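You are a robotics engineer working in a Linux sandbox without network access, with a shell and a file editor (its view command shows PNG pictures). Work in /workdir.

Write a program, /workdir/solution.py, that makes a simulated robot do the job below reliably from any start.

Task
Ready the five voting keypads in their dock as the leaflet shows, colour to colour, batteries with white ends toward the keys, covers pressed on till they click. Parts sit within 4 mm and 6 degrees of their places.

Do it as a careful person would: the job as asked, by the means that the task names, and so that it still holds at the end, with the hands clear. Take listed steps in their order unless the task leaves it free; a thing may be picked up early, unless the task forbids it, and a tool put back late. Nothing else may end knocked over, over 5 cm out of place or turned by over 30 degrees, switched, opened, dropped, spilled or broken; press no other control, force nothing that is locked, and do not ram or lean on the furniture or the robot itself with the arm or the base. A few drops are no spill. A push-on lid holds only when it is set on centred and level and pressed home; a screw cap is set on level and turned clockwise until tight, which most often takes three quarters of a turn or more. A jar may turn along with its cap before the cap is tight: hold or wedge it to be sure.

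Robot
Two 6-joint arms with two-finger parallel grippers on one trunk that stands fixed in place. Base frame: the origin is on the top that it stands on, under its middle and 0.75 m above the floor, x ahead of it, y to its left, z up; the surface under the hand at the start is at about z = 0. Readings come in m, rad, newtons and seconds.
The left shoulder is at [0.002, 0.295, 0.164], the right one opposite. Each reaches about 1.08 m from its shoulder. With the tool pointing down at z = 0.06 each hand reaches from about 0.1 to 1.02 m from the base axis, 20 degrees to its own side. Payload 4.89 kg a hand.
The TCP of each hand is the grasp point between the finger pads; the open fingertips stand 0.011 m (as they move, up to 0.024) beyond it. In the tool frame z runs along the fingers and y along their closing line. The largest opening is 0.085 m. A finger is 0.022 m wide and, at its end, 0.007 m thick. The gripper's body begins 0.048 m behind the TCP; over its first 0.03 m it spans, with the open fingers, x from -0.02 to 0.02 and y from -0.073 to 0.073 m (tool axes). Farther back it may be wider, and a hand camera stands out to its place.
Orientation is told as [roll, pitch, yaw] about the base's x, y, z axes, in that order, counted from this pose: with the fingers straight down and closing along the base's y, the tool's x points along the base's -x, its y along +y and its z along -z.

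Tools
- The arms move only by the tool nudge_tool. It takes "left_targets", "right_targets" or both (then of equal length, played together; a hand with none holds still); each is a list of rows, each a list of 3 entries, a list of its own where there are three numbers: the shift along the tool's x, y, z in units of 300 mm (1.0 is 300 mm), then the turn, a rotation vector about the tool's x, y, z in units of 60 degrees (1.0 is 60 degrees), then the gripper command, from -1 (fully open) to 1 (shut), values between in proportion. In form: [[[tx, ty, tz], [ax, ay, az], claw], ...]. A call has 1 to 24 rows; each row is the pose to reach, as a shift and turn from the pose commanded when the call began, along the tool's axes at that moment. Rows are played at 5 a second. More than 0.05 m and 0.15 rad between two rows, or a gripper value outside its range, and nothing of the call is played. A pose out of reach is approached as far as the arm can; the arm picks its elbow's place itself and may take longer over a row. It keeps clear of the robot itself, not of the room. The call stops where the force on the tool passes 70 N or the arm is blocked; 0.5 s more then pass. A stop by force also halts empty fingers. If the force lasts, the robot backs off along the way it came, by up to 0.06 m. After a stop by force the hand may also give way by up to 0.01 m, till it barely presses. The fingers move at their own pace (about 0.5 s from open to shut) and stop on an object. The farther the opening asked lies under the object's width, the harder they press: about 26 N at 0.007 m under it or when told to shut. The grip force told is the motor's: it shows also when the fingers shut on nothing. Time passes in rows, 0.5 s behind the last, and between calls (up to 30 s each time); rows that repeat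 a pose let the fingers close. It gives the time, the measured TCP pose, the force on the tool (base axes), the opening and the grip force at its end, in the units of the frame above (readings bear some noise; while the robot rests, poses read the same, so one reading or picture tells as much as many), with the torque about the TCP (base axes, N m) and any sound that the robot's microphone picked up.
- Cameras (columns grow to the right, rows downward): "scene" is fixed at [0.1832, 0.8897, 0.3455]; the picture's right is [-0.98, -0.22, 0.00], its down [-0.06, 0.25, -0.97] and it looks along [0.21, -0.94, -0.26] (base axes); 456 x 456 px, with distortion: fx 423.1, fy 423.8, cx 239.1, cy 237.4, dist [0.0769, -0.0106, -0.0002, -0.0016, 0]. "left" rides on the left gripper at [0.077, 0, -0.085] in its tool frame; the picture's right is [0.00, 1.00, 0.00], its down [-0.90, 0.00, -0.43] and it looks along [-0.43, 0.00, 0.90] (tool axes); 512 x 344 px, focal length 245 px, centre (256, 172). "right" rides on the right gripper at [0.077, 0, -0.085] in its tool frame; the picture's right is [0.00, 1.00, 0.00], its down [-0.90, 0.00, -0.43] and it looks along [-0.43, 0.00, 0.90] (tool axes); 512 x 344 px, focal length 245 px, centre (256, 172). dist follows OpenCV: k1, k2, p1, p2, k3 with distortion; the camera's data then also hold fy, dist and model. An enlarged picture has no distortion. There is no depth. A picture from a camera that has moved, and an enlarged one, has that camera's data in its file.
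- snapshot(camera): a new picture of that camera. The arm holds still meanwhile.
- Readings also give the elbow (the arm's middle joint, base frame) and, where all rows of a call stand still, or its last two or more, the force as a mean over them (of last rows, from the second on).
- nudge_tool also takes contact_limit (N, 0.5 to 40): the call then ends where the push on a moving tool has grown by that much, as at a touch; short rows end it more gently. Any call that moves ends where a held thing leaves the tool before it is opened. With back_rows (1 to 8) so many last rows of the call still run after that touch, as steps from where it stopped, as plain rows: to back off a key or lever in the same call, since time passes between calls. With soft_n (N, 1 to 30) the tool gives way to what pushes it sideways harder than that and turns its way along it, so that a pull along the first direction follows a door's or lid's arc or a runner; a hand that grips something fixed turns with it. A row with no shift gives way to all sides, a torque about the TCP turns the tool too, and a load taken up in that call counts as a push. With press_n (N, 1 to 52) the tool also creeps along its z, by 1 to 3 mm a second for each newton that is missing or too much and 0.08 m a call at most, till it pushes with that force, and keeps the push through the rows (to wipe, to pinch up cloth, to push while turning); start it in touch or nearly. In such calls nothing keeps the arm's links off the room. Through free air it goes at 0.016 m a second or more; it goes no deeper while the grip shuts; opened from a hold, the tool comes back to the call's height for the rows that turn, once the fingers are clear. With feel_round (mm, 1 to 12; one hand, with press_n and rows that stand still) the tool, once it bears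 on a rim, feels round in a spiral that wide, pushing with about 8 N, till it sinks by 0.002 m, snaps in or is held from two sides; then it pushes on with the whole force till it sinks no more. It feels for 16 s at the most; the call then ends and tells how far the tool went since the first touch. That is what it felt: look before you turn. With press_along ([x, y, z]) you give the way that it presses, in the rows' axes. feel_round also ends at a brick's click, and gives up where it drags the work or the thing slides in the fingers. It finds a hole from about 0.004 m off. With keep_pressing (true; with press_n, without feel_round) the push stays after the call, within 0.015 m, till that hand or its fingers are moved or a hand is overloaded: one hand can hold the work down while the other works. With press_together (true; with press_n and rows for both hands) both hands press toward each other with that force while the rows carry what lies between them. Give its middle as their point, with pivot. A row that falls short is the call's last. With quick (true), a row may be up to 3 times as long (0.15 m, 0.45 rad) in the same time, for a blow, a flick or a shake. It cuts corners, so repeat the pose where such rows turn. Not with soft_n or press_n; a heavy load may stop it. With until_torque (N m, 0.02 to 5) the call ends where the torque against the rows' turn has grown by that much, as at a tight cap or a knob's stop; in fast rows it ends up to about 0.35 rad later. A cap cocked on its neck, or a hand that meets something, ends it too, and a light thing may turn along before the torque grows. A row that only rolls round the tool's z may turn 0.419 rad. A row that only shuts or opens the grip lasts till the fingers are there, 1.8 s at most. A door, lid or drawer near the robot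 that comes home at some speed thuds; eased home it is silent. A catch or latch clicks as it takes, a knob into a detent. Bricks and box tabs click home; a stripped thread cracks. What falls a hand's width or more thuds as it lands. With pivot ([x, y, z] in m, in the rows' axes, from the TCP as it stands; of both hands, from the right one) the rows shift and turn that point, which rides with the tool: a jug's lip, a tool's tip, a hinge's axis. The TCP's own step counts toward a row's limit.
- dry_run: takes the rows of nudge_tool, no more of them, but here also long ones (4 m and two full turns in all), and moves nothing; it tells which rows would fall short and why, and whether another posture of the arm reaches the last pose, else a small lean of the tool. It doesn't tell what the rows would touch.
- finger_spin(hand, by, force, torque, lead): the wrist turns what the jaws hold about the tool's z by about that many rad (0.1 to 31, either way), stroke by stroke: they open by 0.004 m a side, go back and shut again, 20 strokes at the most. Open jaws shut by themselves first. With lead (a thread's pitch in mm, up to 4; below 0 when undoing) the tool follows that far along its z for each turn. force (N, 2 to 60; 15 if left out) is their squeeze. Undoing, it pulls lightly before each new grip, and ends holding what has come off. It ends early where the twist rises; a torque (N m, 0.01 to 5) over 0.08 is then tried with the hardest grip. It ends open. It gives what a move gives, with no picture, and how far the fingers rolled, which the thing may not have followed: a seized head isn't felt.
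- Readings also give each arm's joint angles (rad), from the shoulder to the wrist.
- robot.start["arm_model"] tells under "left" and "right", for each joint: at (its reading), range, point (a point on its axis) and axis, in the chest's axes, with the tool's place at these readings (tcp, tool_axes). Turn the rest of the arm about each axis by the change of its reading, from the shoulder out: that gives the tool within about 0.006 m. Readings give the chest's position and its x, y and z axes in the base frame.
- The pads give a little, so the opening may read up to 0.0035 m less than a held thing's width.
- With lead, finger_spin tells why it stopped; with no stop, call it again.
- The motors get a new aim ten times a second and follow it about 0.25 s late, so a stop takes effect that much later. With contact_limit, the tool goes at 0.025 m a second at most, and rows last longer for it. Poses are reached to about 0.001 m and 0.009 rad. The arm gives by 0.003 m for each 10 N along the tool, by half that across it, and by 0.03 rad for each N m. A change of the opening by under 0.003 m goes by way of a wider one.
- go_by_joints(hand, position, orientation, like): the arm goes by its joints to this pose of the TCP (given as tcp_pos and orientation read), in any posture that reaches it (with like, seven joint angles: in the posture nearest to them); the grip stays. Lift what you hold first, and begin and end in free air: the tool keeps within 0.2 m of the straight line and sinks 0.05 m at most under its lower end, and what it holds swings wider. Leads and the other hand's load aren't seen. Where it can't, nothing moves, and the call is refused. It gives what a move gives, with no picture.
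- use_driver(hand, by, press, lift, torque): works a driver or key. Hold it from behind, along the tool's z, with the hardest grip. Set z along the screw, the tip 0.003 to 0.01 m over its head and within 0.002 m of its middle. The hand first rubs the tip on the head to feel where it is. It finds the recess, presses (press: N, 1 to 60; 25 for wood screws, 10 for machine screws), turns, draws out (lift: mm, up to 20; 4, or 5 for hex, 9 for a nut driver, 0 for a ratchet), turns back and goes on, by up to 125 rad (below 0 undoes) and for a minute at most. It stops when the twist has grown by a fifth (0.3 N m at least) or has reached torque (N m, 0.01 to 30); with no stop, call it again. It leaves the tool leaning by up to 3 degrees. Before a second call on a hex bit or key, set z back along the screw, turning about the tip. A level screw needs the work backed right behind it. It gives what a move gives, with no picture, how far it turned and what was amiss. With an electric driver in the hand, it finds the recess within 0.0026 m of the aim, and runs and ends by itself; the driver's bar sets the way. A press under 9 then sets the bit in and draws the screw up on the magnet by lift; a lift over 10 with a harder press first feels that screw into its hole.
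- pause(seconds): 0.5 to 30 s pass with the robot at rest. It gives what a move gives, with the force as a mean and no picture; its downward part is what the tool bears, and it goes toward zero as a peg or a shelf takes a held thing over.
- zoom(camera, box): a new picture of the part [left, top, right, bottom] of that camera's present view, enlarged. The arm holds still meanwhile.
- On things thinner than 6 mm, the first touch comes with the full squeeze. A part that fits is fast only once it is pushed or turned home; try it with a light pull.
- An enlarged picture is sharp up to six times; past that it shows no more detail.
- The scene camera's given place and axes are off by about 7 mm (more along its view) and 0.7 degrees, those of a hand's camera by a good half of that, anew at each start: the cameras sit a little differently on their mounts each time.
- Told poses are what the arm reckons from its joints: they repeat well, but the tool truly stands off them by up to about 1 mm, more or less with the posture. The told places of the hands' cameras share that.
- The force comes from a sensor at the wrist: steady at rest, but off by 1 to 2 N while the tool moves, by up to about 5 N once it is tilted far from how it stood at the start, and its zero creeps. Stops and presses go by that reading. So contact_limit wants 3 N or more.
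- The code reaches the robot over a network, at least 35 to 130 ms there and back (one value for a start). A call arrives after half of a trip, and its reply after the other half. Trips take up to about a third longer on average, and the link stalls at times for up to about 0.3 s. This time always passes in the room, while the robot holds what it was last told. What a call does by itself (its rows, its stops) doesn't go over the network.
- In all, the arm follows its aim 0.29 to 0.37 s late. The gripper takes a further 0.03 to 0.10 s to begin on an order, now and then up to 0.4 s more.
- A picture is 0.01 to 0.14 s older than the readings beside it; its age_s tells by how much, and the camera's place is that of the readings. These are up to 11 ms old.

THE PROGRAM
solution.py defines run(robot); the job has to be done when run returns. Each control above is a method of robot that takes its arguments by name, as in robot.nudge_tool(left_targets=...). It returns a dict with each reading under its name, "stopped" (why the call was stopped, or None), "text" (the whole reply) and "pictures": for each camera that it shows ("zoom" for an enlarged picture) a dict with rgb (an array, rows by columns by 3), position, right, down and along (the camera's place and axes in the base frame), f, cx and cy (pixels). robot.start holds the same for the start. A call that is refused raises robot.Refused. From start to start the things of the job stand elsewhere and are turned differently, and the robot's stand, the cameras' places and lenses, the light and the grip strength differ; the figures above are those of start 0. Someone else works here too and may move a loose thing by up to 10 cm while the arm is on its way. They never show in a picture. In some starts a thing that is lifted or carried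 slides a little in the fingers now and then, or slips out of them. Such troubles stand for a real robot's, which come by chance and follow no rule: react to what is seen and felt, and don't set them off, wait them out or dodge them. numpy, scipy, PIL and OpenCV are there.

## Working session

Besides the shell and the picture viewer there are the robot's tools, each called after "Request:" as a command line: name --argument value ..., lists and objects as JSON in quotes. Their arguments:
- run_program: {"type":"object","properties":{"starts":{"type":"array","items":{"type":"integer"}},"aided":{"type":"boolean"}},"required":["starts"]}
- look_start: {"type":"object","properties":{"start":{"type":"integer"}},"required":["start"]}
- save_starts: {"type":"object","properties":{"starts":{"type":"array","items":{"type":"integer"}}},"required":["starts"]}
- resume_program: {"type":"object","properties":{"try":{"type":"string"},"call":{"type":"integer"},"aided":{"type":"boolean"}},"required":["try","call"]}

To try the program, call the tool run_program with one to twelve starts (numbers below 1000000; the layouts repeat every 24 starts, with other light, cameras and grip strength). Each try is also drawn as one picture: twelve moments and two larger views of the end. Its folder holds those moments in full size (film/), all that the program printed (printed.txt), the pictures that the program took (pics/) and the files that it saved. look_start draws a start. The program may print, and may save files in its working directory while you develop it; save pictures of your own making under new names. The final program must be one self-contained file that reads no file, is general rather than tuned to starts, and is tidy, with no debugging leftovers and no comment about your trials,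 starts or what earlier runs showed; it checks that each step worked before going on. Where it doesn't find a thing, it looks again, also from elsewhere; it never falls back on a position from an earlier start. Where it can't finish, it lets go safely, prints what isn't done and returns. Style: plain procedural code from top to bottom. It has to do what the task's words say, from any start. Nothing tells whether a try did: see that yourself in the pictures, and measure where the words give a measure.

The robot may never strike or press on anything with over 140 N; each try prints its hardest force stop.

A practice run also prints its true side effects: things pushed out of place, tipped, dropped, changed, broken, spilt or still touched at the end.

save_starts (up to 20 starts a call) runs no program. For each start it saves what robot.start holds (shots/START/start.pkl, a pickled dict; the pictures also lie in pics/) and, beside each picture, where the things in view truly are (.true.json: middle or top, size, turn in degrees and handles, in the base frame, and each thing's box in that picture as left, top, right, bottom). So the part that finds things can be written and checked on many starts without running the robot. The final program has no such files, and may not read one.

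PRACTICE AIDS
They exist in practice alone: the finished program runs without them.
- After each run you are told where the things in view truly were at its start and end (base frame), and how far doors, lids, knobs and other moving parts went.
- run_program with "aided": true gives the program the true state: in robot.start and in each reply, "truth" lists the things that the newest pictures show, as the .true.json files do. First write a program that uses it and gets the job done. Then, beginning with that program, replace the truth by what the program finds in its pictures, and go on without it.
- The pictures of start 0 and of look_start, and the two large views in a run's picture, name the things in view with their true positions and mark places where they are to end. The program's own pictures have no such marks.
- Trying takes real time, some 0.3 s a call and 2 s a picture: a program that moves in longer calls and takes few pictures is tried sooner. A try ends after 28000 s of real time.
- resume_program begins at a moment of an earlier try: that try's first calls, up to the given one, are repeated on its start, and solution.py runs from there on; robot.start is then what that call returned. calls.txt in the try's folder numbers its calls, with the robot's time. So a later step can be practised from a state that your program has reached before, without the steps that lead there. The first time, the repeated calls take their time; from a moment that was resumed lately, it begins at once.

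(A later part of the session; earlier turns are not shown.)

```bash
cd /workdir && sed -n 1,420p solution.py
```

```text
"""Ready five voting keypads in their dock: keypads, then batteries, then covers.

Lengths are in metres, angles in radians, poses are 4 x 4 matrices in the base frame.
A part's frame has its origin under its middle, x along its length and z up; x points
to a keypad's display, to a battery's white end, and from the dock's tags to its far side.
"""
from collections import Counter
from contextlib import suppress
from itertools import product
from types import SimpleNamespace

import cv2
import numpy as np
from scipy.optimize import least_squares, linprog
from scipy.spatial.transform import Rotation

MM = 0.001

# ---------------------------------------------------------------- the things

COLOURS = ("red", "yellow", "green", "blue", "orange")
# Middle of the hue, its half range (degrees), and the saturations at which blobs are cut out.
HUES = {"red": (-2, 12, (0.6, 0.45, 0.3)), "orange": (22, 11, (0.65, 0.52, 0.4)),
        "yellow": (48, 11, (0.72, 0.58, 0.44)), "green": (136, 26, (0.5, 0.35, 0.22)),
        "blue": (223, 15, (0.6, 0.45, 0.33)), "teal": (182, 12, (0.58, 0.42, 0.3))}
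SIZE = {"keypad": np.array([136, 50, 26]) * MM, "cover": np.array([64, 50, 10.3]) * MM,
        "battery": np.array([50, 14, 14]) * MM, "dock": np.array([170, 370, 18]) * MM}
BAY_Y = {colour: (2 - i) * 74 * MM for i, colour in enumerate(COLOURS)}
WALL_Y = np.array([-111, -37, 37, 111]) * MM
TAG_X, BAY_X, BAY_FLOOR = -73.9 * MM, 6.8 * MM, 8 * MM
WELL_X, WELL_FLOOR, SLOT_Y = -34 * MM, 4.5 * MM, 9.4 * MM
SHOULDER_Z, NECK_Z = 15.5 * MM, 19.7 * MM
WHITE_FROM, BATTERY_R = 12.05 * MM, 7 * MM
DOCK_GREY = np.array([0.95, 1, 1.05])
BOARD_Z, BIN_HEIGHT = 8 * MM, 0.15
BOARDS = (((0.354, 0.23), 2.2 * MM), ((0.354, 0.162), 0))  # size, and the height of the pegs on it
PATCH = {"keypad": ((0.136, 0.05), 0), "cover": ((0.064, 0.05), 0),  # size and middle of the coloured part
         "battery": ((0.037, 0.014), -6.4 * MM)}


# ---------------------------------------------------------------- geometry

def frame(position=(0, 0, 0), turn=(0, 0, 0)):
    """A pose from a position and a rotation vector."""
    pose = np.eye(4)
    pose[:3, :3] = Rotation.from_rotvec(turn).as_matrix()
    pose[:3, 3] = position
    return pose


def level(x, y, z, yaw):
    return frame((x, y, z), (0, 0, yaw))


def carry(pose, points):
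    return np.asarray(points) @ pose[:3, :3].T + pose[:3, 3]


def raised(pose, height):
    return frame((0, 0, height)) @ pose


def yaw_of(pose):
    return np.arctan2(pose[1, 0], pose[0, 0])


def turn_of(pose):
    return Rotation.from_matrix(pose[:3, :3]).as_rotvec()


def offset(a, b):
    """Shift and rotation vector that lead from pose a to pose b, in the axes of a."""
    between = np.linalg.inv(a) @ b
    return np.r_[between[:3, 3], turn_of(between)]


def shifted(pose, step):
    return pose @ frame(step[:3], step[3:])


def box_corners(x0, x1, half_y, z0, z1):
    return np.array([(x, y, z) for x in (x0, x1) for y in (-half_y, half_y) for z in (z0, z1)])


def corners(kind):
    length, width, height = SIZE[kind]
    if kind == "keypad":
        return np.vstack([box_corners(0, length / 2, width / 2, 0, height),
                          box_corners(-length / 2, 0, width / 2, 0, SHOULDER_Z)])
    return box_corners(-length / 2, length / 2, width / 2, 0, height)


# ---------------------------------------------------------------- pictures

def make_view(picture, pose, gains):
    """A picture with its camera's pose (x right, y down, z ahead) and its colour planes."""
    view = SimpleNamespace(raw=picture["rgb"], pose=pose, f=picture["f"],
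                           centre=np.array([picture["cx"], picture["cy"]]) - 0.5,
                           hidden=np.zeros(picture["rgb"].shape[:2], np.uint8))
    develop(view, gains)
    return view


def develop(view, gains):
    """Work out a view's colours, with these gains against its camera's colour cast."""
    view.rgb, view.planes = cv2.GaussianBlur(np.float32(view.raw * gains), (0, 0), 0.7), {}
    view.hue, view.saturation, view.value = cv2.split(cv2.cvtColor(cv2.GaussianBlur(view.rgb, (0, 0), 0.8),
                                                                   cv2.COLOR_RGB2HSV))


def project(view, points):
    local = (np.asarray(points) - view.pose[:3, 3]) @ view.pose[:3, :3]
    return local[..., :2] / np.maximum(local[..., 2:], MM) * view.f + view.centre


def on_plane(view, pixels, z):
    rays = np.c_[(pixels - view.centre) / view.f, np.ones(len(pixels))] @ view.pose[:3, :3].T
    return view.pose[:3, 3] + rays * (z - view.pose[2, 3]) / np.minimum(rays[:, 2:], -0.05)


def pixel_size(view, point):
    return np.linalg.norm(point - view.pose[:3, 3]) / view.f


def in_sight(view, pixels, margin=2):
    rows, columns = view.hue.shape
    u, v = np.round(pixels).astype(int).T
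    inside = (u >= margin) & (u < columns - margin) & (v >= margin) & (v < rows - margin)
    return inside & (view.hidden[np.clip(v, 0, rows - 1), np.clip(u, 0, columns - 1)] == 0)


def hide(view, points, mask=None):
    """Mark the outline of these points as covered, in the view's own mask or in the given one."""
    outline = np.clip(project(view, points), -5000, 5000).astype(np.int32)
    cv2.fillConvexPoly(view.hidden if mask is None else mask, cv2.convexHull(outline), 1)


def plane(view, name, unshaded=False):
    """How white each pixel is, or how much it has of the named colour, with or without light and shade."""
    if (name, unshaded) not in view.planes:
        if name == "white":
            image = view.rgb.min(axis=2)
        else:
            tint = cv2.cvtColor(np.float32([[[HUES[name][0] % 360, 1, 1]]]), cv2.COLOR_HSV2RGB)[0, 0]
            tint -= tint.mean()
            image = view.rgb @ (tint / np.linalg.norm(tint)) * (100 / (view.value + 5) if unshaded else 1)
        view.planes[name, unshaded] = image
    return view.planes[name, unshaded]


def sample(image, pixels):
    pixels = np.float32(pixels).reshape(-1, pixels.shape[-2], 2)
    return cv2.remap(image, pixels, None, cv2.INTER_CUBIC, borderMode=cv2.BORDER_REPLICATE)


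def colour_mask(view, colour, saturation, breadth=1):
    middle, spread, _ = HUES[colour]
    return ((abs((view.hue - middle + 180) % 360 - 180) < spread * breadth) & (view.saturation > saturation)
            & (view.value * view.saturation > 9))


def patch_pixels(view, pose, x0, x1, y0, y1, z):
    """Where a grid on a flat patch of a part shows in the picture."""
    grid = [(x, y, z) for x in np.linspace(x0, x1, 9) for y in np.linspace(y0, y1, 7)]
    return project(view, carry(pose, grid))


def patch_values(view, image, pose, *patch):
    pixels = patch_pixels(view, pose, *patch)
    u, v = np.round(pixels[in_sight(view, pixels)]).astype(int).T
    return image[v, u] if len(u) else np.zeros(1)


# ---------------------------------------------------------------- fitting outlines to edges

def rectangle(shade, x0, x1, y0, y1, z, sides="xXyY", hole=False):
    """Points on a rectangle's sides (given in mm), their tangents, and the way into the shade."""
    ends = {"x": ((x0, y0), (x0, y1), (1, 0)), "X": ((x1, y0), (x1, y1), (-1, 0)),
            "y": ((x0, y0), (x1, y0), (0, 1)), "Y": ((x0, y1), (x1, y1), (0, -1))}
    rows = []
    for start, end, inward in (np.array(ends[side], float) for side in sides):
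        length = np.linalg.norm(end - start)
        tangent = (end - start) / length
        for along in np.linspace(2.2, length - 2.2, int(np.clip(length / 3, 3, 16))):
            rows.append([*(start + tangent * along) * MM, z * MM, *tangent, 0, *(-inward if hole else inward), 0])
    return shade, np.array(rows)


def dock_edges():
    return [rectangle(colour, TAG_X / MM - 7.35, TAG_X / MM + 7.35, y / MM - 25, y / MM + 25, 18.2)
            for colour, y in BAY_Y.items()]


def bay_edges():
    return [rectangle("white", BAY_X / MM - 69, BAY_X / MM + 69, y / MM - 25.9, y / MM + 25.9, 18, hole=True)
            for y in BAY_Y.values()]


def keypad_edges(colour):
    keys = [rectangle("white", x, x + 10.15, y, y + 16.1, 27) for x in (5.75, 20.27, 34.8) for y in (-18.05, 1.95)]
    return keys + [rectangle("white", 49.2, 62.5, -18.15, 18.15, 26.55),
                   rectangle(colour, 0, 67.7, -24.7, 24.7, 25, "XyY"),
                   rectangle(colour, -60, -8.25, -17.05, 17.05, 19.1, hole=True),
                   rectangle(colour, -67.9, 0, -24.9, 24.9, 14.35, "xyY")]


def cover_edges(colour, eye):
    """The outline as it shows from eye, a point in the cover's frame: the foot of near sides, the top of far ones."""
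    outs = np.outer(eye[:2] / SIZE["cover"][:2], (-1, 1)).flat
    return [rectangle(colour, -31.8, 31.8, -24.8, 24.8, 0.2 if out > 0.5 else 10.3, side)
            for side, out in zip("xXyY", outs)]


def battery_edges(eye):
    """The teal sleeve and the start of the white end as they show from eye, a point in the battery's frame."""
    axis = np.array([0, 0, BATTERY_R])
    sight = (eye - axis)[1:]
    facing, half = np.arctan2(sight[1], sight[0]), np.arccos(BATTERY_R / np.linalg.norm(sight))

    def out(angle):
        return np.array([0, np.cos(angle), np.sin(angle)])

    def ring(x, radius, middle, count):
        return [[*(axis + out(angle) * radius + (x, 0, 0)), *out(angle + np.pi / 2), 1, 0, 0]
                for angle in middle + np.linspace(-0.8, 0.8, count)]

    sides = [[*(axis + out(angle) * BATTERY_R + (x, 0, 0)), 1, 0, 0, *-out(angle)]
             for angle in (facing - half, facing + half) for x in np.linspace(-22, 9.5, 14) * MM]
    foot = ring(-24.8 * MM, 6.5 * MM, facing + (np.pi if eye[0] < -25 * MM else 0), 7)
    return [("teal", np.array(sides + foot)), ("white", np.array(ring(WHITE_FROM, 7.3 * MM, facing, 14)))]


def edges_of(kind, colour, view, pose):
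    eye = carry(np.linalg.inv(pose), view.pose[:3, 3])
    if kind == "battery":
        return battery_edges(eye)
    if kind == "keypad":
        return keypad_edges(colour)
    if kind == "cover":
        return cover_edges(colour, eye)
    return dock_edges() + (bay_edges() if kind == "empty dock" else [])


def match_edges(view, pose, edges, reach, unshaded=False):
    """Seek each edge point up to reach from where the pose puts it.

    Returns the points that were found, their pixels, their normals, and how many were in sight.
    """
    radius = max(reach / pixel_size(view, pose[:3, 3]), 1.8)
    steps = np.arange(-radius - 1.5, radius + 1.6, 0.5)
    found, looked = [np.zeros((0, 7))], 0
    for shade, rows in edges:
        points = rows[:, :3]
        pixels = project(view, carry(pose, points))
        tangent = project(view, carry(pose, points + rows[:, 3:6] * 0.1 * MM)) - pixels
        inward = project(view, carry(pose, points + rows[:, 6:9] * 0.1 * MM)) - pixels
        tangent /= np.linalg.norm(tangent, axis=1, keepdims=True) + 1e-12
        normal = tangent[:, ::-1] * (1, -1)
        normal *= np.where((normal * inward).sum(axis=1, keepdims=True) < 0, -1, 1)
        across = pixels[:, None] + normal[:, None] * steps[:, None]
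        image = plane(view, shade, unshaded)
        profile = np.mean([sample(image, across + tangent[:, None] * k) for k in (-1.5, 0, 1.5)], axis=0)
        slope, at = profile[:, 2:] - profile[:, :-2], steps[1:-1]
        peaks = (slope[:, 1:-1] >= slope[:, :-2]) & (slope[:, 1:-1] > slope[:, 2:])
        score = np.where(peaks, slope[:, 1:-1], 0) * np.exp(-0.5 * (at[1:-1] / radius) ** 2)
        best, each = score.argmax(axis=1) + 1, np.arange(len(points))
        before, peak, after = (slope[each, best + k] for k in (-1, 0, 1))
        place = at[best] + 0.25 * (before - after) / np.minimum(before - 2 * peak + after, -1e-6)
        seen = in_sight(view, pixels, 4)
        good = seen & (score.max(axis=1) > 1.2)
        found.append(np.c_[points, pixels + normal * place[:, None], normal][good])
        looked += seen.sum()
    found = np.vstack(found)
    return found[:, :3], found[:, 3:5], found[:, 5:], looked


def edge_gaps(view, pose, match):
    """How far each found edge lies from the model's, in pixels."""
    points, pixels, normals, _ = match
    return ((project(view, carry(pose, points)) - pixels) * normals).sum(axis=1)


def robust_gaps(views, pose, matches, scales):
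    """All gaps in units of their scale, with the wide ones toned down."""
    gaps = np.concatenate([edge_gaps(view, pose, match) / scale for view, match, scale in zip(views, matches, scales)])
    return np.sign(gaps) * np.sqrt(np.log1p(gaps ** 2))


def agreement(view, pose, match):
    """The share of the edge points in sight that lie on an edge of the picture."""
    near = max(0.35 * MM / pixel_size(view, pose[:3, 3]), 0.8)
    return (abs(edge_gaps(view, pose, match)) < near).sum() / max(match[3], 25)


def fit_pose(views, kind, colour, guess, slack, reach=3 * MM):
    """Refine a thing's pose on the edges in views; returns it with its worst agreement.

    slack tells how far the guess may be off, along and about the thing's own axes.
    """
    pivot = guess @ frame((0, 0, SIZE[kind.split()[-1]][2] / 2))
    back = np.linalg.inv(pivot) @ guess
    slack, step, pose = np.asarray(slack), np.zeros(6), guess
    for share in (1, 0.7, 0.4, 0.25, 0.15):
        unshaded = kind in ("battery", "cover") and share > 0.3
        matches = [match_edges(view, pose, edges_of(kind, colour, view, pose), reach * share, unshaded)
                   for view in views]
        scales = [max(0.25 * reach * share / pixel_size(view, pose[:3, 3]), 0.5) for view in views]

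        def misfit(trial):
            return np.r_[robust_gaps(views, shifted(pivot, trial * slack) @ back, matches, scales), trial]

        step = least_squares(misfit, step, method="lm", max_nfev=120).x
        pose = shifted(pivot, step * slack) @ back
    return pose, min(agreement(view, pose, match) for view, match in zip(views, matches))


# ---------------------------------------------------------------- finding things

def blobs(view, colour):
    """Outlines of the patches of a colour that lie wholly in sight, from bold to pale cuts."""
    for saturation in HUES[colour][2]:
        mask = colour_mask(view, colour, saturation).astype(np.uint8)
        mask = cv2.morphologyEx(mask, cv2.MORPH_CLOSE, np.ones((3, 3), np.uint8))
        mask = cv2.morphologyEx(mask, cv2.MORPH_OPEN, np.ones((3, 3), np.uint8))
        for contour in cv2.findContours(mask, cv2.RETR_EXTERNAL, cv2.CHAIN_APPROX_NONE)[0]:
            if len(contour) > 30 and in_sight(view, contour[:, 0], 1).mean() > 0.97:
                yield cv2.convexHull(contour)[:, 0].astype(float)


def ground_rectangle(view, outline, z):
    """Middle, length, width and heading of the rectangle round an outline laid onto height z."""
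    middle, (length, width), degrees = cv2.minAreaRect(np.float32(on_plane(view, outline, z)[:, :2]))
    if length < width:
        length, width, degrees = width, length, degrees + 90
    return np.array(middle), length, width, np.radians(degrees)


def fit_outline(view, outline, points, guess):
    """Slide and turn a solid until its silhouette matches an outline; returns pose and misfit."""
    angles = np.linspace(0, 2 * np.pi, 24, endpoint=False)
    ways = np.array([np.cos(angles), np.sin(angles)])
    extent = (outline @ ways).max(axis=0) + 0.5
    scale = pixel_size(view, guess[:3, 3]) / MM

    def pose_at(step):
        return guess @ level(*step[:3] * MM, step[3] / 50)

    def misfit(step):
        return np.r_[((project(view, carry(pose_at(step), points)) @ ways).max(axis=0) - extent) * scale, step[2] / 3]

    best = least_squares(misfit, np.zeros(4), method="lm", max_nfev=60)
    return pose_at(best.x), np.sqrt(np.mean(best.fun ** 2)) * MM


def whiteness(view, pose, *patch):
    return np.mean(patch_values(view, plane(view, "white"), pose, *np.array(patch) * MM))


def guess_battery(view, outline):
    middle, length, width, yaw = ground_rectangle(view, outline, 0.011)
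    if not (0.029 < length < 0.052 and 0.009 < width < 0.021):
        return []
    return [level(*middle, 0.004, yaw + flip) @ frame((6.6 * MM, 0, 0)) for flip in (0, np.pi)]


def guess_box(view, outline):
    """Kind and rough pose of a keypad or cover with this outline, if it is one."""
    middle, length, width, yaw = ground_rectangle(view, outline, 0.015)
    if 0.115 < length < 0.18 and 0.04 < width < 0.09:
        poses = [level(*middle, 0.003, yaw + flip) for flip in (0, np.pi)]
        kind, poses = "keypad", [max(poses, key=lambda pose: whiteness(view, pose, 10, 60, -15, 15, 26))]
    elif 0.052 < length < 0.09 and 0.04 < width < 0.075:
        kind, poses = "cover", [level(*middle, 0.003, yaw + flip) for flip in (0, np.pi / 2)]
    else:
        return None, None
    pose, misfit = min((fit_outline(view, outline, corners(kind), pose) for pose in poses), key=lambda fit: fit[1])
    return (kind, pose) if misfit < 3.5 * MM else (None, None)


def white_end_shows(view, pose):
    """How much more the +x end of a battery looks like a white cap than the ground behind it."""
    white = plane(view, "white")

    def capped(middle):
        if not in_sight(view, project(view, carry(pose, [(middle * MM, 0, BATTERY_R)])))[0]:
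            return 1.3  # halfway between what bare ground and a cap give
        cap, left, right = (np.median(patch_values(view, white, pose, *np.array([middle - 3, middle + 3, *rest]) * MM))
                            for rest in ((-2.5, 2.5, 13.5), (8, 9.5, 7), (-9.5, -8, 7)))
        return (2 * cap - min(left, right)) / (np.median(white) + 10)

    return capped(17.5) - capped(-31)


def resting(kind, pose):
    """How a thing at this place lies on the table and the boards, and whether it may be tipped over an edge."""
    flat = level(*carry(pose, (0, 0, SIZE[kind][2] / 2))[:2], 0, yaw_of(pose))
    half_x, half_y, height = SIZE[kind] / (2, 2, 1)
    across = [0] if kind == "battery" else np.linspace(-half_y, half_y, 13)
    base = np.array([(x, y, 0) for x in np.linspace(-half_x, half_x, 33) for y in across])
    ground = ground_under(carry(flat, base))
    if ground[(abs(base[:, :2]) <= (0.4 * half_x, 0.4 * half_y)).all(axis=1)].min() == ground.max():
        return raised(flat, ground.max()), False
    weight_x = 8 * MM if kind == "keypad" else 0
    slopes = (-0.35, 0.35), (0, 0) if kind == "battery" else (-0.35, 0.35)
    z, rise_x, rise_y = linprog((1, weight_x, 0), -np.c_[np.ones(len(base)), base[:, :2]], -ground,
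                                bounds=((0, None), *slopes)).x
    return flat @ frame((0, 0, z + height / 2), (rise_y, -rise_x, 0)) @ frame((0, 0, -height / 2)), True


def make_thing(kind, colour, pose, quality, fallen):
    """A part on the table. A fallen one may lie askew or on top of others."""
    return SimpleNamespace(kind=kind, colour=colour, pose=pose, quality=quality, fallen=fallen, seated=False)


def fit_resting(view, kind, colour, pose):
    """Fit a loose thing to a view, taking its height and slope from what it lies on."""
    for reach in (5 * MM, 2 * MM):
        middle = carry(pose, (0, 0, SIZE[kind][2] / 2))
        pose, tipped = resting(kind, pose)
        sight = middle - view.pose[:3, 3]
```

Request:
run_program --starts '[217,218,219,220,221,222,223,224,225,226,227,228]'

```text
start 217: the program ran to its end; ended at 782 s after 537 calls; force stops 0; side effects: none; picture: runs/034_start217/film.png
truly, at the start (base frame, m): keypad dock middle [0.29, 0.12, 0.009], turned -90.0 degrees; voting keypad middle [0.435, 0.412, 0.021], turned -88.0 degrees; voting keypad middle [0.093, 0.243, 0.013], turned 5.0 degrees; voting keypad middle [0.507, 0.415, 0.021], turned -88.0 degrees; voting keypad middle [0.291, 0.408, 0.021], turned -88.0 degrees; voting keypad middle [0.439, 0.151, 0.013], turned -76.0 degrees; battery middle [0.155, -0.058, 0.007], turned -84.0 degrees; battery middle [0.388, -0.109, 0.015], turned 41.0 degrees; battery cover middle [0.275, -0.224, 0.013], turned -128.0 degrees; battery middle [0.555, -0.138, 0.011], turned 155.0 degrees; battery cover middle [0.503, -0.255, 0.013], turned -179.0 degrees; battery middle [0.249, -0.122, 0.015], turned -140.0 degrees; battery middle [0.451, -0.132, 0.015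], turned -105.0 degrees; battery cover middle [0.327, -0.341, 0.011], turned 75.0 degrees; battery middle [0.323, -0.178, 0.015], turned -85.0 degrees; battery cover middle [0.193, -0.334, 0.01], turned 170.0 degrees
truly, at the end (base frame, m): keypad dock middle [0.29, 0.12, 0.009], turned -90.0 degrees; voting keypad middle [0.298, 0.267, 0.021], turned 0.0 degrees; voting keypad middle [0.298, 0.193, 0.021], turned 0.0 degrees; voting keypad middle [0.298, 0.12, 0.021], turned 0.0 degrees; voting keypad middle [0.298, 0.046, 0.021], turned 0.0 degrees; voting keypad middle [0.298, -0.028, 0.021], turned 0.0 degrees; battery middle [0.264, 0.037, 0.02], turned 0.0 degrees; battery middle [0.264, 0.111, 0.02], turned 0.0 degrees; battery cover middle [0.264, 0.12, 0.029], turned 0.0 degrees; battery middle [0.264, 0.056, 0.02], turned 1.0 degrees; battery cover middle [0.264, 0.046, 0.029], turned 0.0 degrees; battery middle [0.264, -0.018, 0.02], turned 0.0 degrees; battery cover middle [0.264, -0.028, 0.029], turned 0.0 degrees; battery board middle [0.358, -0.21, 0.006], turned -90.0 degrees; keypad board middle [0.363, 0.41, 0.004], turned -88.0 degrees; keypad leaflet middle [0.672, 0.182, 0.133], turned -88.0 degrees
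Setback: the blue keypad was not gripped.
All five keypads are ready in their dock.

start 218: the program ran to its end; ended at 768 s after 470 calls; force stops 0; side effects: none; picture: runs/034_start218/film.png
truly, at the start (base frame, m): keypad dock middle [0.34, 0.07, 0.009], turned -90.0 degrees; voting keypad middle [0.483, 0.225, 0.017], turned 89.0 degrees; voting keypad middle [0.141, 0.154, 0.013], turned -4.0 degrees; voting keypad middle [0.552, 0.365, 0.021], turned -90.0 degrees; voting keypad middle [0.194, 0.355, 0.018], turned -153.0 degrees; voting keypad middle [0.408, 0.365, 0.021], turned -90.0 degrees; battery middle [0.185, 0.036, 0.007], turned 5.0 degrees; battery middle [0.556, -0.041, 0.007], turned -30.0 degrees; battery cover middle [0.177, -0.071, 0.005], turned -169.0 degrees; battery middle [0.544, -0.318, 0.015], turned 105.0 degrees; battery middle [0.547, 0.125, 0.007], turned -48.0 degrees; battery cover middle [0.655, -0.174, 0.005], turned -60.0 degrees; battery middle [0.316, -0.294, 0.015], turned 48.0 degrees; battery middle [0.494, -0.045, 0.007], turned -104.0 degrees; battery cover middle [0.408, -0.334, 0.013], turned -90.0 degrees; battery middle [0.379, -0.42, 0.007], turned -14.0 degrees
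truly, at the end (base frame, m): keypad dock middle [0.34, 0.07, 0.009], turned -90.0 degrees; voting keypad middle [0.348, 0.218, 0.021], turned 0.0 degrees; voting keypad middle [0.348, 0.143, 0.021], turned 0.0 degrees; voting keypad middle [0.348, 0.069, 0.021], turned 0.0 degrees; voting keypad middle [0.348, -0.005, 0.021], turned 0.0 degrees; voting keypad middle [0.348, -0.078, 0.021], turned 0.0 degrees; battery middle [0.314, -0.068, 0.02], turned -1.0 degrees; battery cover middle [0.314, 0.218, 0.029], turned 180.0 degrees; battery middle [0.314, 0.153, 0.02], turned 0.0 degrees; battery cover middle [0.314, 0.143, 0.029], turned 180.0 degrees; battery middle [0.314, 0.228, 0.02], turned 0.0 degrees; battery cover middle [0.314, 0.069, 0.029], turned 180.0 degrees; battery middle [0.314, 0.134, 0.02], turned 0.0 degrees; battery cover middle [0.314, -0.005, 0.029], turned -180.0 degrees; battery middle [0.313, -0.087, 0.02], turned 0.0 degrees; battery cover middle [0.314, -0.078, 0.029], turned 0.0 degrees
Setback: the battery was not gripped.
All five keypads are ready in their dock.

start 219: the program ran to its end; ended at 779 s after 452 calls; force stops 0; side effects: none; picture: runs/034_start219/film.png
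truly, at the start (base frame, m): keypad dock middle [0.34, 0.07, 0.009], turned -90.0 degrees; voting keypad middle [0.525, 0.097, 0.013], turned -126.0 degrees; voting keypad middle [0.145, 0.244, 0.013], turned 84.0 degrees; voting keypad middle [0.534, 0.301, 0.022], turned -82.0 degrees; voting keypad middle [0.319, 0.368, 0.021], turned -88.0 degrees; voting keypad middle [0.391, 0.371, 0.021], turned -88.0 degrees; battery middle [0.578, -0.117, 0.007], turned -155.0 degrees; battery cover middle [0.336, -0.334, 0.013], turned -90.0 degrees; battery middle [0.655, -0.177, 0.007], turned -170.0 degrees; battery middle [0.443, -0.181, 0.015], turned -157.0 degrees; battery cover middle [0.557, -0.188, 0.013], turned -108.0 degrees; battery middle [0.583, -0.039, 0.007], turned -161.0 degrees; battery middle [0.475, -0.28, 0.015], turned 101.0 degrees; battery cover middle [0.408, -0.334, 0.013], turned -90.0 degrees; battery middle [0.359, -0.21, 0.015], turned -1.0 degrees; battery middle [0.164, -0.292, 0.007], turned -132.0 degrees
truly, at the end (base frame, m): keypad dock middle [0.34, 0.07, 0.009], turned -90.0 degrees; voting keypad middle [0.348, 0.218, 0.021], turned 0.0 degrees; voting keypad middle [0.348, 0.144, 0.021], turned 0.0 degrees; voting keypad middle [0.347, 0.07, 0.021], turned 0.0 degrees; voting keypad middle [0.348, -0.004, 0.021], turned 0.0 degrees; voting keypad middle [0.348, -0.077, 0.021], turned 0.0 degrees; battery middle [0.314, -0.068, 0.02], turned 0.0 degrees; battery middle [0.314, -0.087, 0.02], turned 0.0 degrees; battery middle [0.314, 0.134, 0.02], turned 0.0 degrees; battery cover middle [0.314, 0.144, 0.029], turned 180.0 degrees; battery middle [0.314, 0.006, 0.02], turned 0.0 degrees; battery cover middle [0.313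, 0.07, 0.029], turned -180.0 degrees; battery cover middle [0.314, -0.004, 0.029], turned -180.0 degrees; battery cover middle [0.314, -0.077, 0.029], turned 0.0 degrees; battery board middle [0.408, -0.26, 0.006], turned -90.0 degrees
All five keypads are ready in their dock.

start 220: the program ran to its end; ended at 706 s after 435 calls; force stops 0; side effects: none; picture: runs/034_start220/film.png
truly, at the start (base frame, m): keypad dock middle [0.34, 0.07, 0.009], turned -90.0 degrees; voting keypad middle [0.48, 0.365, 0.021], turned -90.0 degrees; voting keypad middle [0.164, 0.196, 0.013], turned 82.0 degrees; voting keypad middle [0.519, 0.21, 0.013], turned 23.0 degrees; voting keypad middle [0.336, 0.365, 0.021], turned -90.0 degrees; voting keypad middle [0.408, 0.365, 0.021], turned -90.0 degrees; battery middle [0.531, -0.448, 0.007], turned 34.0 degrees; battery middle [0.181, 0.091, 0.007], turned 180.0 degrees; battery cover middle [0.419, -0.465, 0.005], turned 176.0 degrees; battery middle [0.651, -0.3, 0.007], turned 55.0 degrees; battery middle [0.311, -0.299, 0.015], turned -81.0 degrees; battery cover middle [0.599, -0.215, 0.011], turned -67.0 degrees; battery middle [0.573, -0.305, 0.015], turned -39.0 degrees; battery middle [0.156, -0.037, 0.007], turned -14.0 degrees; battery cover middle [0.531, -0.084, 0.005], turned 28.0 degrees; battery middle [0.639, -0.381, 0.007], turned 50.0 degrees
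truly, at the end (base frame, m): keypad dock middle [0.34, 0.07, 0.009], turned -90.0 degrees; voting keypad middle [0.348, 0.218, 0.021], turned 0.0 degrees; voting keypad middle [0.348, 0.144, 0.021], turned 0.0 degrees; voting keypad middle [0.348, 0.069, 0.021], turned 0.0 degrees; voting keypad middle [0.347, -0.005, 0.021], turned 0.0 degrees; voting keypad middle [0.348, -0.078, 0.021], turned 0.0 degrees; battery middle [0.314, 0.228, 0.02], turned -1.0 degrees; battery cover middle [0.314, 0.218, 0.029], turned 0.0 degrees; battery cover middle [0.314, 0.144, 0.029], turned 180.0 degrees; battery middle [0.314, 0.209, 0.02], turned 0.0 degrees; battery cover middle [0.314, 0.069, 0.029], turned 0.0 degrees; battery middle [0.314, 0.153, 0.02], turned 0.0 degrees; battery cover middle [0.313, -0.005, 0.029], turned 180.0 degrees; battery middle [0.314, 0.135, 0.02], turned 0.0 degrees; battery cover middle [0.314, -0.078, 0.029], turned 180.0 degrees; keypad board middle [0.408, 0.365, 0.004], turned -90.0 degrees
All five keypads are ready in their dock.

start 221: the program ran to its end; ended at 716 s after 437 calls; force stops 0; side effects: none; picture: runs/034_start221/film.png
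truly, at the start (base frame, m): keypad dock middle [0.34, 0.07, 0.009], turned -90.0 degrees; voting keypad middle [0.454, 0.369, 0.021], turned -84.0 degrees; voting keypad middle [0.635, 0.357, 0.018], turned -24.0 degrees; voting keypad middle [0.337, 0.358, 0.021], turned -88.0 degrees; voting keypad middle [0.173, 0.194, 0.013], turned -78.0 degrees; battery middle [0.532, -0.132, 0.007], turned -175.0 degrees; battery middle [0.652, -0.284, 0.007], turned -169.0 degrees; battery cover middle [0.403, -0.326, 0.013], turned -14.0 degrees; battery middle [0.319, -0.299, 0.015], turned 24.0 degrees; battery middle [0.524, 0.123, 0.007], turned -158.0 degrees; battery cover middle [0.315, -0.454, 0.005], turned -98.0 degrees; battery middle [0.492, -0.072, 0.007], turned 80.0 degrees; battery middle [0.39, -0.444, 0.007], turned 59.0 degrees; battery cover middle [0.153, -0.211, 0.005], turned -81.0 degrees; battery middle [0.216, 0.003, 0.007], turned -68.0 degrees; battery middle [0.641, -0.353, 0.007], turned 50.0 degrees
truly, at the end (base frame, m): keypad dock middle [0.34, 0.07, 0.009], turned -90.0 degrees; voting keypad middle [0.348, 0.218, 0.021], turned 0.0 degrees; voting keypad middle [0.348, 0.144, 0.021], turned 0.0 degrees; voting keypad middle [0.348, 0.07, 0.021], turned 0.0 degrees; voting keypad middle [0.348, -0.004, 0.021], turned 0.0 degrees; voting keypad middle [0.348, -0.078, 0.021], turned 0.0 degrees; battery middle [0.314, -0.087, 0.02], turned 0.0 degrees; battery cover middle [0.314, 0.218, 0.029], turned -180.0 degrees; battery middle [0.314, -0.013, 0.02], turned 0.0 degrees; battery middle [0.314, -0.068, 0.02], turned 0.0 degrees; battery cover middle [0.314, 0.144, 0.029], turned 180.0 degrees; battery middle [0.314, 0.005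, 0.02], turned 0.0 degrees; battery cover middle [0.314, 0.07, 0.029], turned -180.0 degrees; battery cover middle [0.314, -0.004, 0.029], turned -180.0 degrees; battery middle [0.314, 0.209, 0.02], turned 1.0 degrees; battery middle [0.314, 0.154, 0.02], turned -1.0 degrees
All five keypads are ready in their dock.

start 222: the program ran to its end; ended at 952 s after 579 calls; force stops 0; side effects: none; picture: runs/034_start222/film.png
truly, at the start (base frame, m): keypad dock middle [0.339, 0.118, 0.009], turned -95.0 degrees; voting keypad middle [0.48, 0.415, 0.021], turned -90.0 degrees; voting keypad middle [0.233, 0.484, 0.021], turned -57.0 degrees; voting keypad middle [0.552, 0.415, 0.021], turned -90.0 degrees; voting keypad middle [0.336, 0.415, 0.021], turned -90.0 degrees; voting keypad middle [0.408, 0.415, 0.021], turned -90.0 degrees; battery middle [0.15, 0.166, 0.007], turned 155.0 degrees; battery middle [0.514, -0.052, 0.007], turned -175.0 degrees; battery cover middle [0.145, -0.171, 0.005], turned -145.0 degrees; battery middle [0.498, 0.148, 0.007], turned -98.0 degrees; battery middle [0.524, -0.239, 0.015], turned 4.0 degrees; battery cover middle [0.496, -0.008, 0.005], turned 74.0 degrees; battery middle [0.582, -0.026, 0.007], turned 173.0 degrees; battery middle [0.517, -0.344, 0.012], turned 115.0 degrees; battery cover middle [0.393, -0.405, 0.005], turned 175.0 degrees; battery middle [0.259, -0.281, 0.015], turned -63.0 degrees
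truly, at the end (base frame, m): keypad dock middle [0.339, 0.118, 0.009], turned -95.0 degrees; voting keypad middle [0.359, 0.265, 0.021], turned -5.0 degrees; voting keypad middle [0.353, 0.191, 0.021], turned -5.0 degrees; voting keypad middle [0.347, 0.118, 0.021], turned -5.0 degrees; voting keypad middle [0.341, 0.043, 0.021], turned -5.0 degrees; voting keypad middle [0.335, -0.03, 0.021], turned -5.0 degrees; battery middle [0.3, -0.037, 0.02], turned -5.0 degrees; battery cover middle [0.325, 0.268, 0.029], turned 175.0 degrees; battery middle [0.326, 0.278, 0.02], turned -5.0 degrees; battery cover middle [0.319, 0.194, 0.029], turned -5.0 degrees; battery middle [0.302, -0.018, 0.02], turned -4.0 degrees; battery cover middle [0.313, 0.12, 0.029], turned -5.0 degrees; battery cover middle [0.307, 0.046, 0.029], turned 175.0 degrees; battery cover middle [0.301, -0.027, 0.029], turned -5.0 degrees; battery board middle [0.408, -0.21, 0.006], turned -90.0 degrees
Setback: the blue keypad is not where it was.
Setback: the orange keypad is not where it was.
Setback: the red keypad is not where it was.
Setback: the green keypad is not where it was.
Setback: the yellow keypad is not where it was.
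Setback: the yellow keypad is not where it was.
Setback: the battery was not gripped.
All five keypads are ready in their dock.

start 223: the program ran to its end; ended at 662 s after 420 calls; force stops 0; side effects: none; picture: runs/034_start223/film.png
truly, at the start (base frame, m): keypad dock middle [0.344, 0.084, 0.009], turned -90.0 degrees; voting keypad middle [0.48, 0.365, 0.021], turned -90.0 degrees; voting keypad middle [0.12, 0.157, 0.013], turned -78.0 degrees; voting keypad middle [0.552, 0.365, 0.021], turned -90.0 degrees; voting keypad middle [0.525, 0.114, 0.013], turned -115.0 degrees; voting keypad middle [0.408, 0.365, 0.021], turned -90.0 degrees; battery middle [0.528, 0.0, 0.007], turned 40.0 degrees; battery middle [0.097, -0.24, 0.007], turned -72.0 degrees; battery cover middle [0.498, -0.451, 0.005], turned -81.0 degrees; battery middle [0.128, -0.171, 0.007], turned -176.0 degrees; battery middle [0.644, -0.163, 0.007], turned 6.0 degrees; battery cover middle [0.332, -0.484, 0.005], turned -88.0 degrees; battery middle [0.293, -0.349, 0.015], turned 15.0 degrees; battery middle [0.237, -0.164, 0.015], turned -81.0 degrees; battery cover middle [0.65, -0.243, 0.005], turned -11.0 degrees; battery middle [0.351, -0.308, 0.015], turned 6.0 degrees
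truly, at the end (base frame, m): keypad dock middle [0.344, 0.084, 0.009], turned -90.0 degrees; voting keypad middle [0.351, 0.232, 0.021], turned 0.0 degrees; voting keypad middle [0.351, 0.158, 0.021], turned 0.0 degrees; voting keypad middle [0.352, 0.084, 0.021], turned 0.0 degrees; voting keypad middle [0.352, 0.01, 0.021], turned 0.0 degrees; voting keypad middle [0.352, -0.064, 0.021], turned 0.0 degrees; battery middle [0.318, 0.019, 0.02], turned 0.0 degrees; battery cover middle [0.317, 0.232, 0.029], turned 180.0 degrees; battery cover middle [0.317, 0.158, 0.029], turned -180.0 degrees; battery middle [0.318, 0.0, 0.02], turned 0.0 degrees; battery cover middle [0.318, 0.084, 0.029], turned -180.0 degrees; battery cover middle [0.318, 0.009, 0.029], turned 0.0 degrees; battery cover middle [0.318, -0.064, 0.029], turned 0.0 degrees; battery board middle [0.408, -0.26, 0.006], turned -90.0 degrees; keypad board middle [0.408, 0.365, 0.004], turned -90.0 degrees; keypad leaflet middle [0.754, 0.103, 0.133], turned -100.0 degrees
All five keypads are ready in their dock.

start 224: the program ran to its end; ended at 876 s after 579 calls; force stops 0; side effects: none; picture: runs/034_start224/film.png
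truly, at the start (base frame, m): keypad dock middle [0.343, 0.024, 0.009], turned -90.0 degrees; voting keypad middle [0.48, 0.315, 0.021], turned -90.0 degrees; voting keypad middle [0.296, 0.375, 0.021], turned -156.0 degrees; voting keypad middle [0.591, 0.319, 0.02], turned -42.0 degrees; voting keypad middle [0.159, 0.204, 0.013], turned 108.0 degrees; voting keypad middle [0.408, 0.315, 0.021], turned -90.0 degrees; battery middle [0.165, -0.033, 0.007], turned -37.0 degrees; battery middle [0.1, -0.293, 0.007], turned 144.0 degrees; battery cover middle [0.185, -0.238, 0.005], turned 136.0 degrees; battery middle [0.493, 0.093, 0.007], turned 126.0 degrees; battery middle [0.552, -0.043, 0.007], turned -89.0 degrees; battery cover middle [0.484, -0.446, 0.011], turned -116.0 degrees; battery middle [0.518, -0.355, 0.015], turned -122.0 degrees; battery middle [0.558, -0.121, 0.007], turned -121.0 degrees; battery cover middle [0.327, -0.433, 0.012], turned 177.0 degrees; battery middle [0.602, -0.492, 0.007], turned 5.0 degrees
truly, at the end (base frame, m): keypad dock middle [0.343, 0.024, 0.009], turned -90.0 degrees; voting keypad middle [0.35, 0.171, 0.021], turned 0.0 degrees; voting keypad middle [0.35, 0.098, 0.021], turned 0.0 degrees; voting keypad middle [0.35, 0.023, 0.021], turned 0.0 degrees; voting keypad middle [0.351, -0.051, 0.021], turned 1.0 degrees; voting keypad middle [0.351, -0.124, 0.021], turned 0.0 degrees; battery middle [0.316, 0.033, 0.02], turned 0.0 degrees; battery cover middle [0.316, 0.171, 0.029], turned 0.0 degrees; battery middle [0.316, 0.18, 0.02], turned 0.0 degrees; battery middle [0.317, -0.06, 0.02], turned 1.0 degrees; battery cover middle [0.316, 0.098, 0.029], turned -180.0 degrees; battery middle [0.316, 0.014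, 0.02], turned -1.0 degrees; battery cover middle [0.316, 0.023, 0.029], turned 0.0 degrees; battery cover middle [0.317, -0.051, 0.029], turned -179.0 degrees; battery cover middle [0.317, -0.125, 0.029], turned 1.0 degrees; keypad board middle [0.408, 0.315, 0.004], turned -90.0 degrees
Setback: the battery slipped out.
Setback: the battery slipped out.
Setback: the battery slipped out.
Setback: the right arm was held up.
Setback: the blue cover slipped out.
All five keypads are ready in their dock.

start 225: the program ran to its end; ended at 773 s after 481 calls; force stops 0; side effects: none; picture: runs/034_start225/film.png
truly, at the start (base frame, m): keypad dock middle [0.329, 0.061, 0.009], turned -92.0 degrees; voting keypad middle [0.477, 0.366, 0.021], turned -92.0 degrees; voting keypad middle [0.193, 0.354, 0.018], turned -59.0 degrees; voting keypad middle [0.552, 0.33, 0.021], turned 94.0 degrees; voting keypad middle [0.333, 0.37, 0.021], turned -92.0 degrees; voting keypad middle [0.405, 0.368, 0.021], turned -92.0 degrees; battery middle [0.53, -0.071, 0.007], turned -177.0 degrees; battery middle [0.651, -0.327, 0.007], turned 80.0 degrees; battery cover middle [0.339, -0.396, 0.01], turned -19.0 degrees; battery middle [0.466, 0.116, 0.007], turned 33.0 degrees; battery middle [0.449, -0.069, 0.007], turned 101.0 degrees; battery cover middle [0.607, -0.222, 0.011], turned 154.0 degrees; battery middle [0.576, -0.349, 0.015], turned 84.0 degrees; battery cover middle [0.253, -0.233, 0.013], turned 81.0 degrees; battery middle [0.236, -0.167, 0.015], turned -152.0 degrees; battery middle [0.524, 0.04, 0.007], turned -175.0 degrees
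truly, at the end (base frame, m): keypad dock middle [0.329, 0.061, 0.009], turned -92.0 degrees; voting keypad middle [0.343, 0.209, 0.021], turned -2.0 degrees; voting keypad middle [0.339, 0.134, 0.021], turned -2.0 degrees; voting keypad middle [0.336, 0.061, 0.021], turned -2.0 degrees; voting keypad middle [0.333, -0.013, 0.021], turned -2.0 degrees; voting keypad middle [0.33, -0.086, 0.021], turned -2.0 degrees; battery middle [0.309, 0.219, 0.02], turned -3.0 degrees; battery cover middle [0.309, 0.21, 0.029], turned 178.0 degrees; battery middle [0.296, -0.076, 0.02], turned -2.0 degrees; battery cover middle [0.305, 0.136, 0.029], turned -3.0 degrees; battery cover middle [0.302, 0.062, 0.029], turned -2.0 degrees; battery middle [0.306, 0.145, 0.02], turned -3.0 degrees; battery cover middle [0.299, -0.012, 0.029], turned 178.0 degrees; battery middle [0.305, 0.126, 0.02], turned -3.0 degrees; battery cover middle [0.296, -0.085, 0.029], turned 178.0 degrees; keypad board middle [0.405, 0.368, 0.004], turned -92.0 degrees
All five keypads are ready in their dock.

start 226: the program ran to its end; ended at 713 s after 447 calls; force stops 0; side effects: none; picture: runs/034_start226/film.png
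truly, at the start (base frame, m): keypad dock middle [0.34, 0.07, 0.009], turned -90.0 degrees; voting keypad middle [0.584, 0.113, 0.013], turned 90.0 degrees; voting keypad middle [0.146, 0.211, 0.013], turned -126.0 degrees; voting keypad middle [0.481, 0.331, 0.021], turned -88.0 degrees; voting keypad middle [0.326, 0.368, 0.021], turned -92.0 degrees; voting keypad middle [0.398, 0.366, 0.021], turned -92.0 degrees; battery middle [0.169, -0.017, 0.007], turned 17.0 degrees; battery middle [0.266, -0.179, 0.016], turned -124.0 degrees; battery cover middle [0.171, -0.083, 0.005], turned 10.0 degrees; battery middle [0.498, -0.321, 0.015], turned 108.0 degrees; battery middle [0.586, -0.084, 0.007], turned 16.0 degrees; battery cover middle [0.549, -0.453, 0.005], turned 169.0 degrees; battery middle [0.652, -0.237, 0.007], turned -40.0 degrees; battery middle [0.166, 0.044, 0.007], turned 49.0 degrees; battery cover middle [0.273, -0.276, 0.013], turned 71.0 degrees; battery middle [0.274, -0.407, 0.007], turned 150.0 degrees
truly, at the end (base frame, m): keypad dock middle [0.34, 0.07, 0.009], turned -90.0 degrees; voting keypad middle [0.348, 0.217, 0.021], turned 0.0 degrees; voting keypad middle [0.348, 0.145, 0.021], turned 0.0 degrees; voting keypad middle [0.347, 0.069, 0.021], turned 0.0 degrees; voting keypad middle [0.347, -0.004, 0.021], turned 0.0 degrees; voting keypad middle [0.348, -0.078, 0.021], turned 0.0 degrees; battery cover middle [0.314, 0.217, 0.029], turned 0.0 degrees; battery middle [0.314, 0.135, 0.02], turned 0.0 degrees; battery middle [0.313, 0.079, 0.02], turned 0.0 degrees; battery cover middle [0.314, 0.145, 0.029], turned 0.0 degrees; battery middle [0.314, 0.154, 0.02], turned 0.0 degrees; battery cover middle [0.313, 0.069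, 0.029], turned 0.0 degrees; battery middle [0.314, -0.087, 0.02], turned 1.0 degrees; battery cover middle [0.313, -0.004, 0.029], turned 180.0 degrees; battery middle [0.314, -0.068, 0.02], turned 0.0 degrees; battery middle [0.314, 0.227, 0.02], turned 0.0 degrees
All five keypads are ready in their dock.

start 227: the program ran to its end; ended at 791 s after 519 calls; force stops 0; side effects: none; picture: runs/034_start227/film.png
truly, at the start (base frame, m): keypad dock middle [0.285, 0.022, 0.009], turned -90.0 degrees; voting keypad middle [0.496, 0.295, 0.021], turned 71.0 degrees; voting keypad middle [0.473, 0.157, 0.013], turned -175.0 degrees; voting keypad middle [0.294, 0.318, 0.021], turned -89.0 degrees; voting keypad middle [0.366, 0.319, 0.021], turned -89.0 degrees; battery cover middle [0.28, -0.43, 0.012], turned -173.0 degrees; battery middle [0.431, -0.059, 0.007], turned 54.0 degrees; battery middle [0.548, -0.317, 0.012], turned 168.0 degrees; battery cover middle [0.602, -0.397, 0.005], turned 4.0 degrees; battery middle [0.398, -0.244, 0.015], turned 77.0 degrees; battery middle [0.117, -0.181, 0.007], turned 16.0 degrees; battery cover middle [0.528, -0.508, 0.005], turned 134.0 degrees; battery middle [0.207, -0.402, 0.015], turned -24.0 degrees; battery middle [0.43, -0.147, 0.007], turned -149.0 degrees; battery cover middle [0.178, -0.252, 0.013], turned -93.0 degrees; battery middle [0.494, 0.0, 0.007], turned 21.0 degrees
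truly, at the end (base frame, m): keypad dock middle [0.285, 0.022, 0.009], turned -90.0 degrees; voting keypad middle [0.292, 0.17, 0.021], turned 0.0 degrees; voting keypad middle [0.292, 0.096, 0.021], turned 0.0 degrees; voting keypad middle [0.292, 0.022, 0.021], turned 0.0 degrees; voting keypad middle [0.292, -0.053, 0.021], turned 0.0 degrees; voting keypad middle [0.292, -0.127, 0.021], turned 0.0 degrees; battery middle [0.259, 0.18, 0.02], turned -1.0 degrees; battery cover middle [0.258, 0.17, 0.029], turned 180.0 degrees; battery middle [0.258, 0.106, 0.02], turned 0.0 degrees; battery cover middle [0.258, 0.096, 0.029], turned 0.0 degrees; battery middle [0.258, 0.087, 0.02], turned -1.0 degrees; battery middle [0.258, 0.161, 0.02], turned 0.0 degrees; battery cover middle [0.258, 0.022, 0.029], turned 0.0 degrees; battery cover middle [0.258, -0.053, 0.029], turned 180.0 degrees; battery cover middle [0.258, -0.127, 0.029], turned 0.0 degrees; keypad board middle [0.366, 0.319, 0.004], turned -89.0 degrees
All five keypads are ready in their dock.

start 228: the program ran to its end; ended at 853 s after 572 calls; force stops 0; side effects: none; picture: runs/034_start228/film.png
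truly, at the start (base frame, m): keypad dock middle [0.29, 0.12, 0.009], turned -90.0 degrees; voting keypad middle [0.43, 0.415, 0.021], turned -90.0 degrees; voting keypad middle [0.146, 0.24, 0.013], turned 79.0 degrees; voting keypad middle [0.502, 0.415, 0.021], turned -90.0 degrees; voting keypad middle [0.465, 0.226, 0.013], turned 43.0 degrees; voting keypad middle [0.358, 0.415, 0.021], turned -90.0 degrees; battery middle [0.269, -0.166, 0.015], turned 176.0 degrees; battery middle [0.274, -0.243, 0.015], turned 92.0 degrees; battery cover middle [0.164, -0.164, 0.011], turned -103.0 degrees; battery middle [0.342, -0.441, 0.007], turned -143.0 degrees; battery middle [0.417, -0.082, 0.012], turned 87.0 degrees; battery cover middle [0.597, -0.125, 0.005], turned 172.0 degrees; battery middle [0.463, 0.007, 0.007], turned -112.0 degrees; battery middle [0.137, 0.085, 0.007], turned 93.0 degrees; battery cover middle [0.391, -0.257, 0.013], turned 36.0 degrees; battery middle [0.612, -0.305, 0.007], turned -135.0 degrees
truly, at the end (base frame, m): keypad dock middle [0.29, 0.12, 0.009], turned -90.0 degrees; voting keypad middle [0.298, 0.268, 0.021], turned 0.0 degrees; voting keypad middle [0.298, 0.121, 0.021], turned 0.0 degrees; voting keypad middle [0.298, 0.046, 0.021], turned 0.0 degrees; voting keypad middle [0.298, -0.027, 0.021], turned 0.0 degrees; battery middle [0.264, 0.278, 0.02], turned 0.0 degrees; battery middle [0.264, 0.13, 0.02], turned 1.0 degrees; battery cover middle [0.264, 0.121, 0.029], turned 0.0 degrees; battery middle [0.264, 0.055, 0.02], turned 0.0 degrees; battery cover middle [0.264, 0.046, 0.029], turned 0.0 degrees; battery middle [0.264, 0.037, 0.02], turned -1.0 degrees; battery middle [0.263, 0.204, 0.02], turned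 -1.0 degrees; battery cover middle [0.264, -0.027, 0.029], turned 0.0 degrees; battery board middle [0.358, -0.21, 0.006], turned -90.0 degrees; keypad board middle [0.358, 0.415, 0.004], turned -90.0 degrees
Setback: the yellow keypad was not gripped.
Setback: the battery does not go in.
All five keypads are ready in their dock.
```

View /workdir/runs/034_start228/film.png

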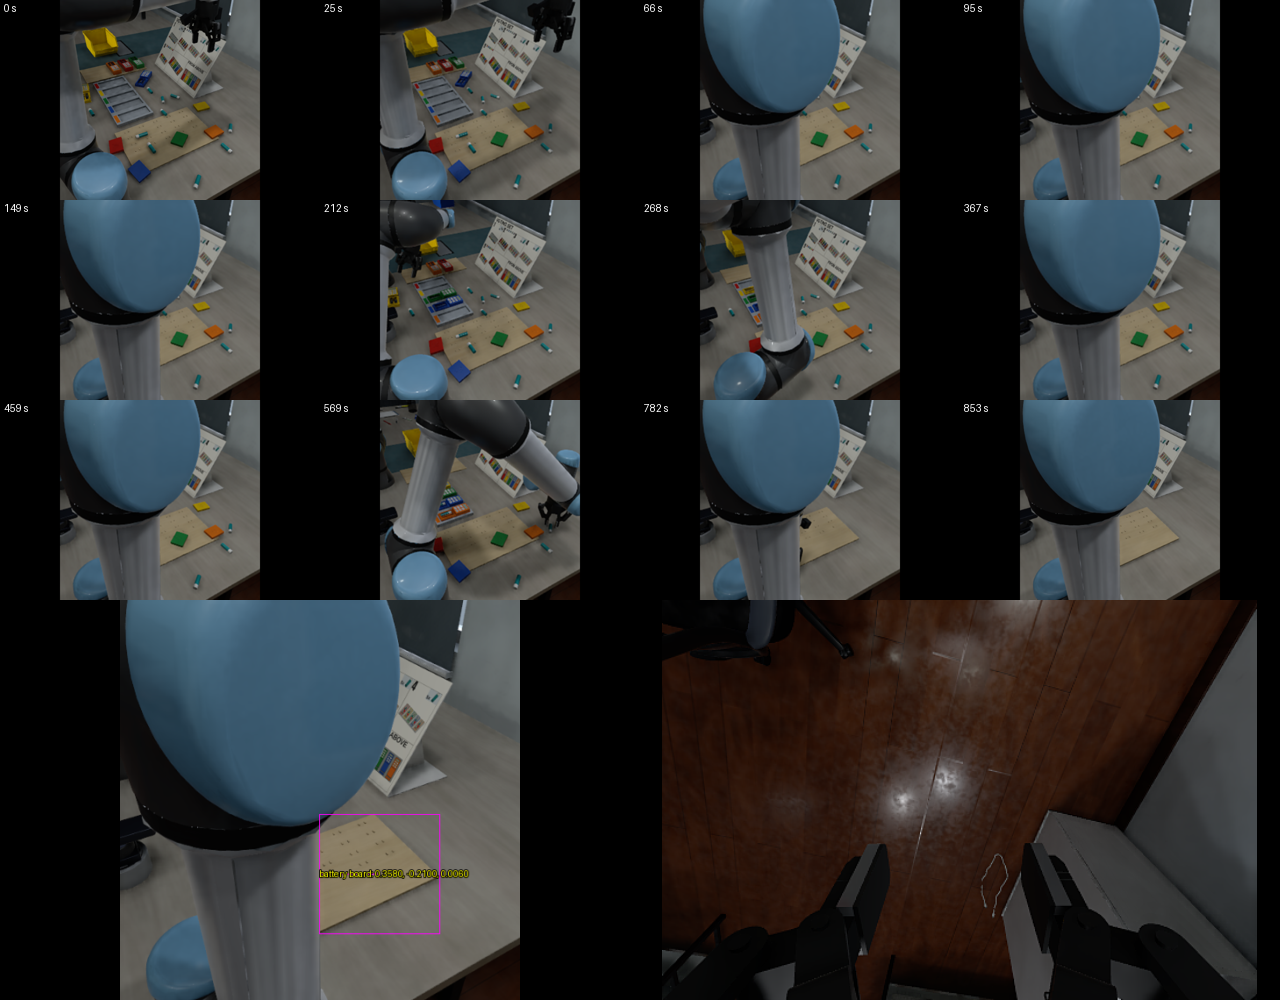

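```bash
cd /workdir && ls runs/034_start228 runs/034_start228/film && ls runs/034_start228/pics | tail -8 && tail -5 runs/034_start228/calls.txt | cut -c1-250 && cat runs/034_start228/printed.txt
```

```text
runs/034_start228:
calls.txt
film
film.png
pics
printed.txt
solution.py

runs/034_start228/film:
00_0s.png
01_25s.png
02_66s.png
03_95s.png
04_149s.png
05_212s.png
06_268s.png
07_367s.png
08_459s.png
09_569s.png
10_782s.png
11_853s.png
582_zoom.json
582_zoom.png
604_zoom.json
604_zoom.png
612_zoom.json
612_zoom.png
613_zoom.json
613_zoom.png
568 849.8 s nudge_tool
569 849.9 s dry_run
570 851.1 s nudge_tool
571 851.1 s dry_run
572 852.5 s nudge_tool
Setback: the yellow keypad was not gripped.
Setback: the battery does not go in.
All five keypads are ready in their dock.
```

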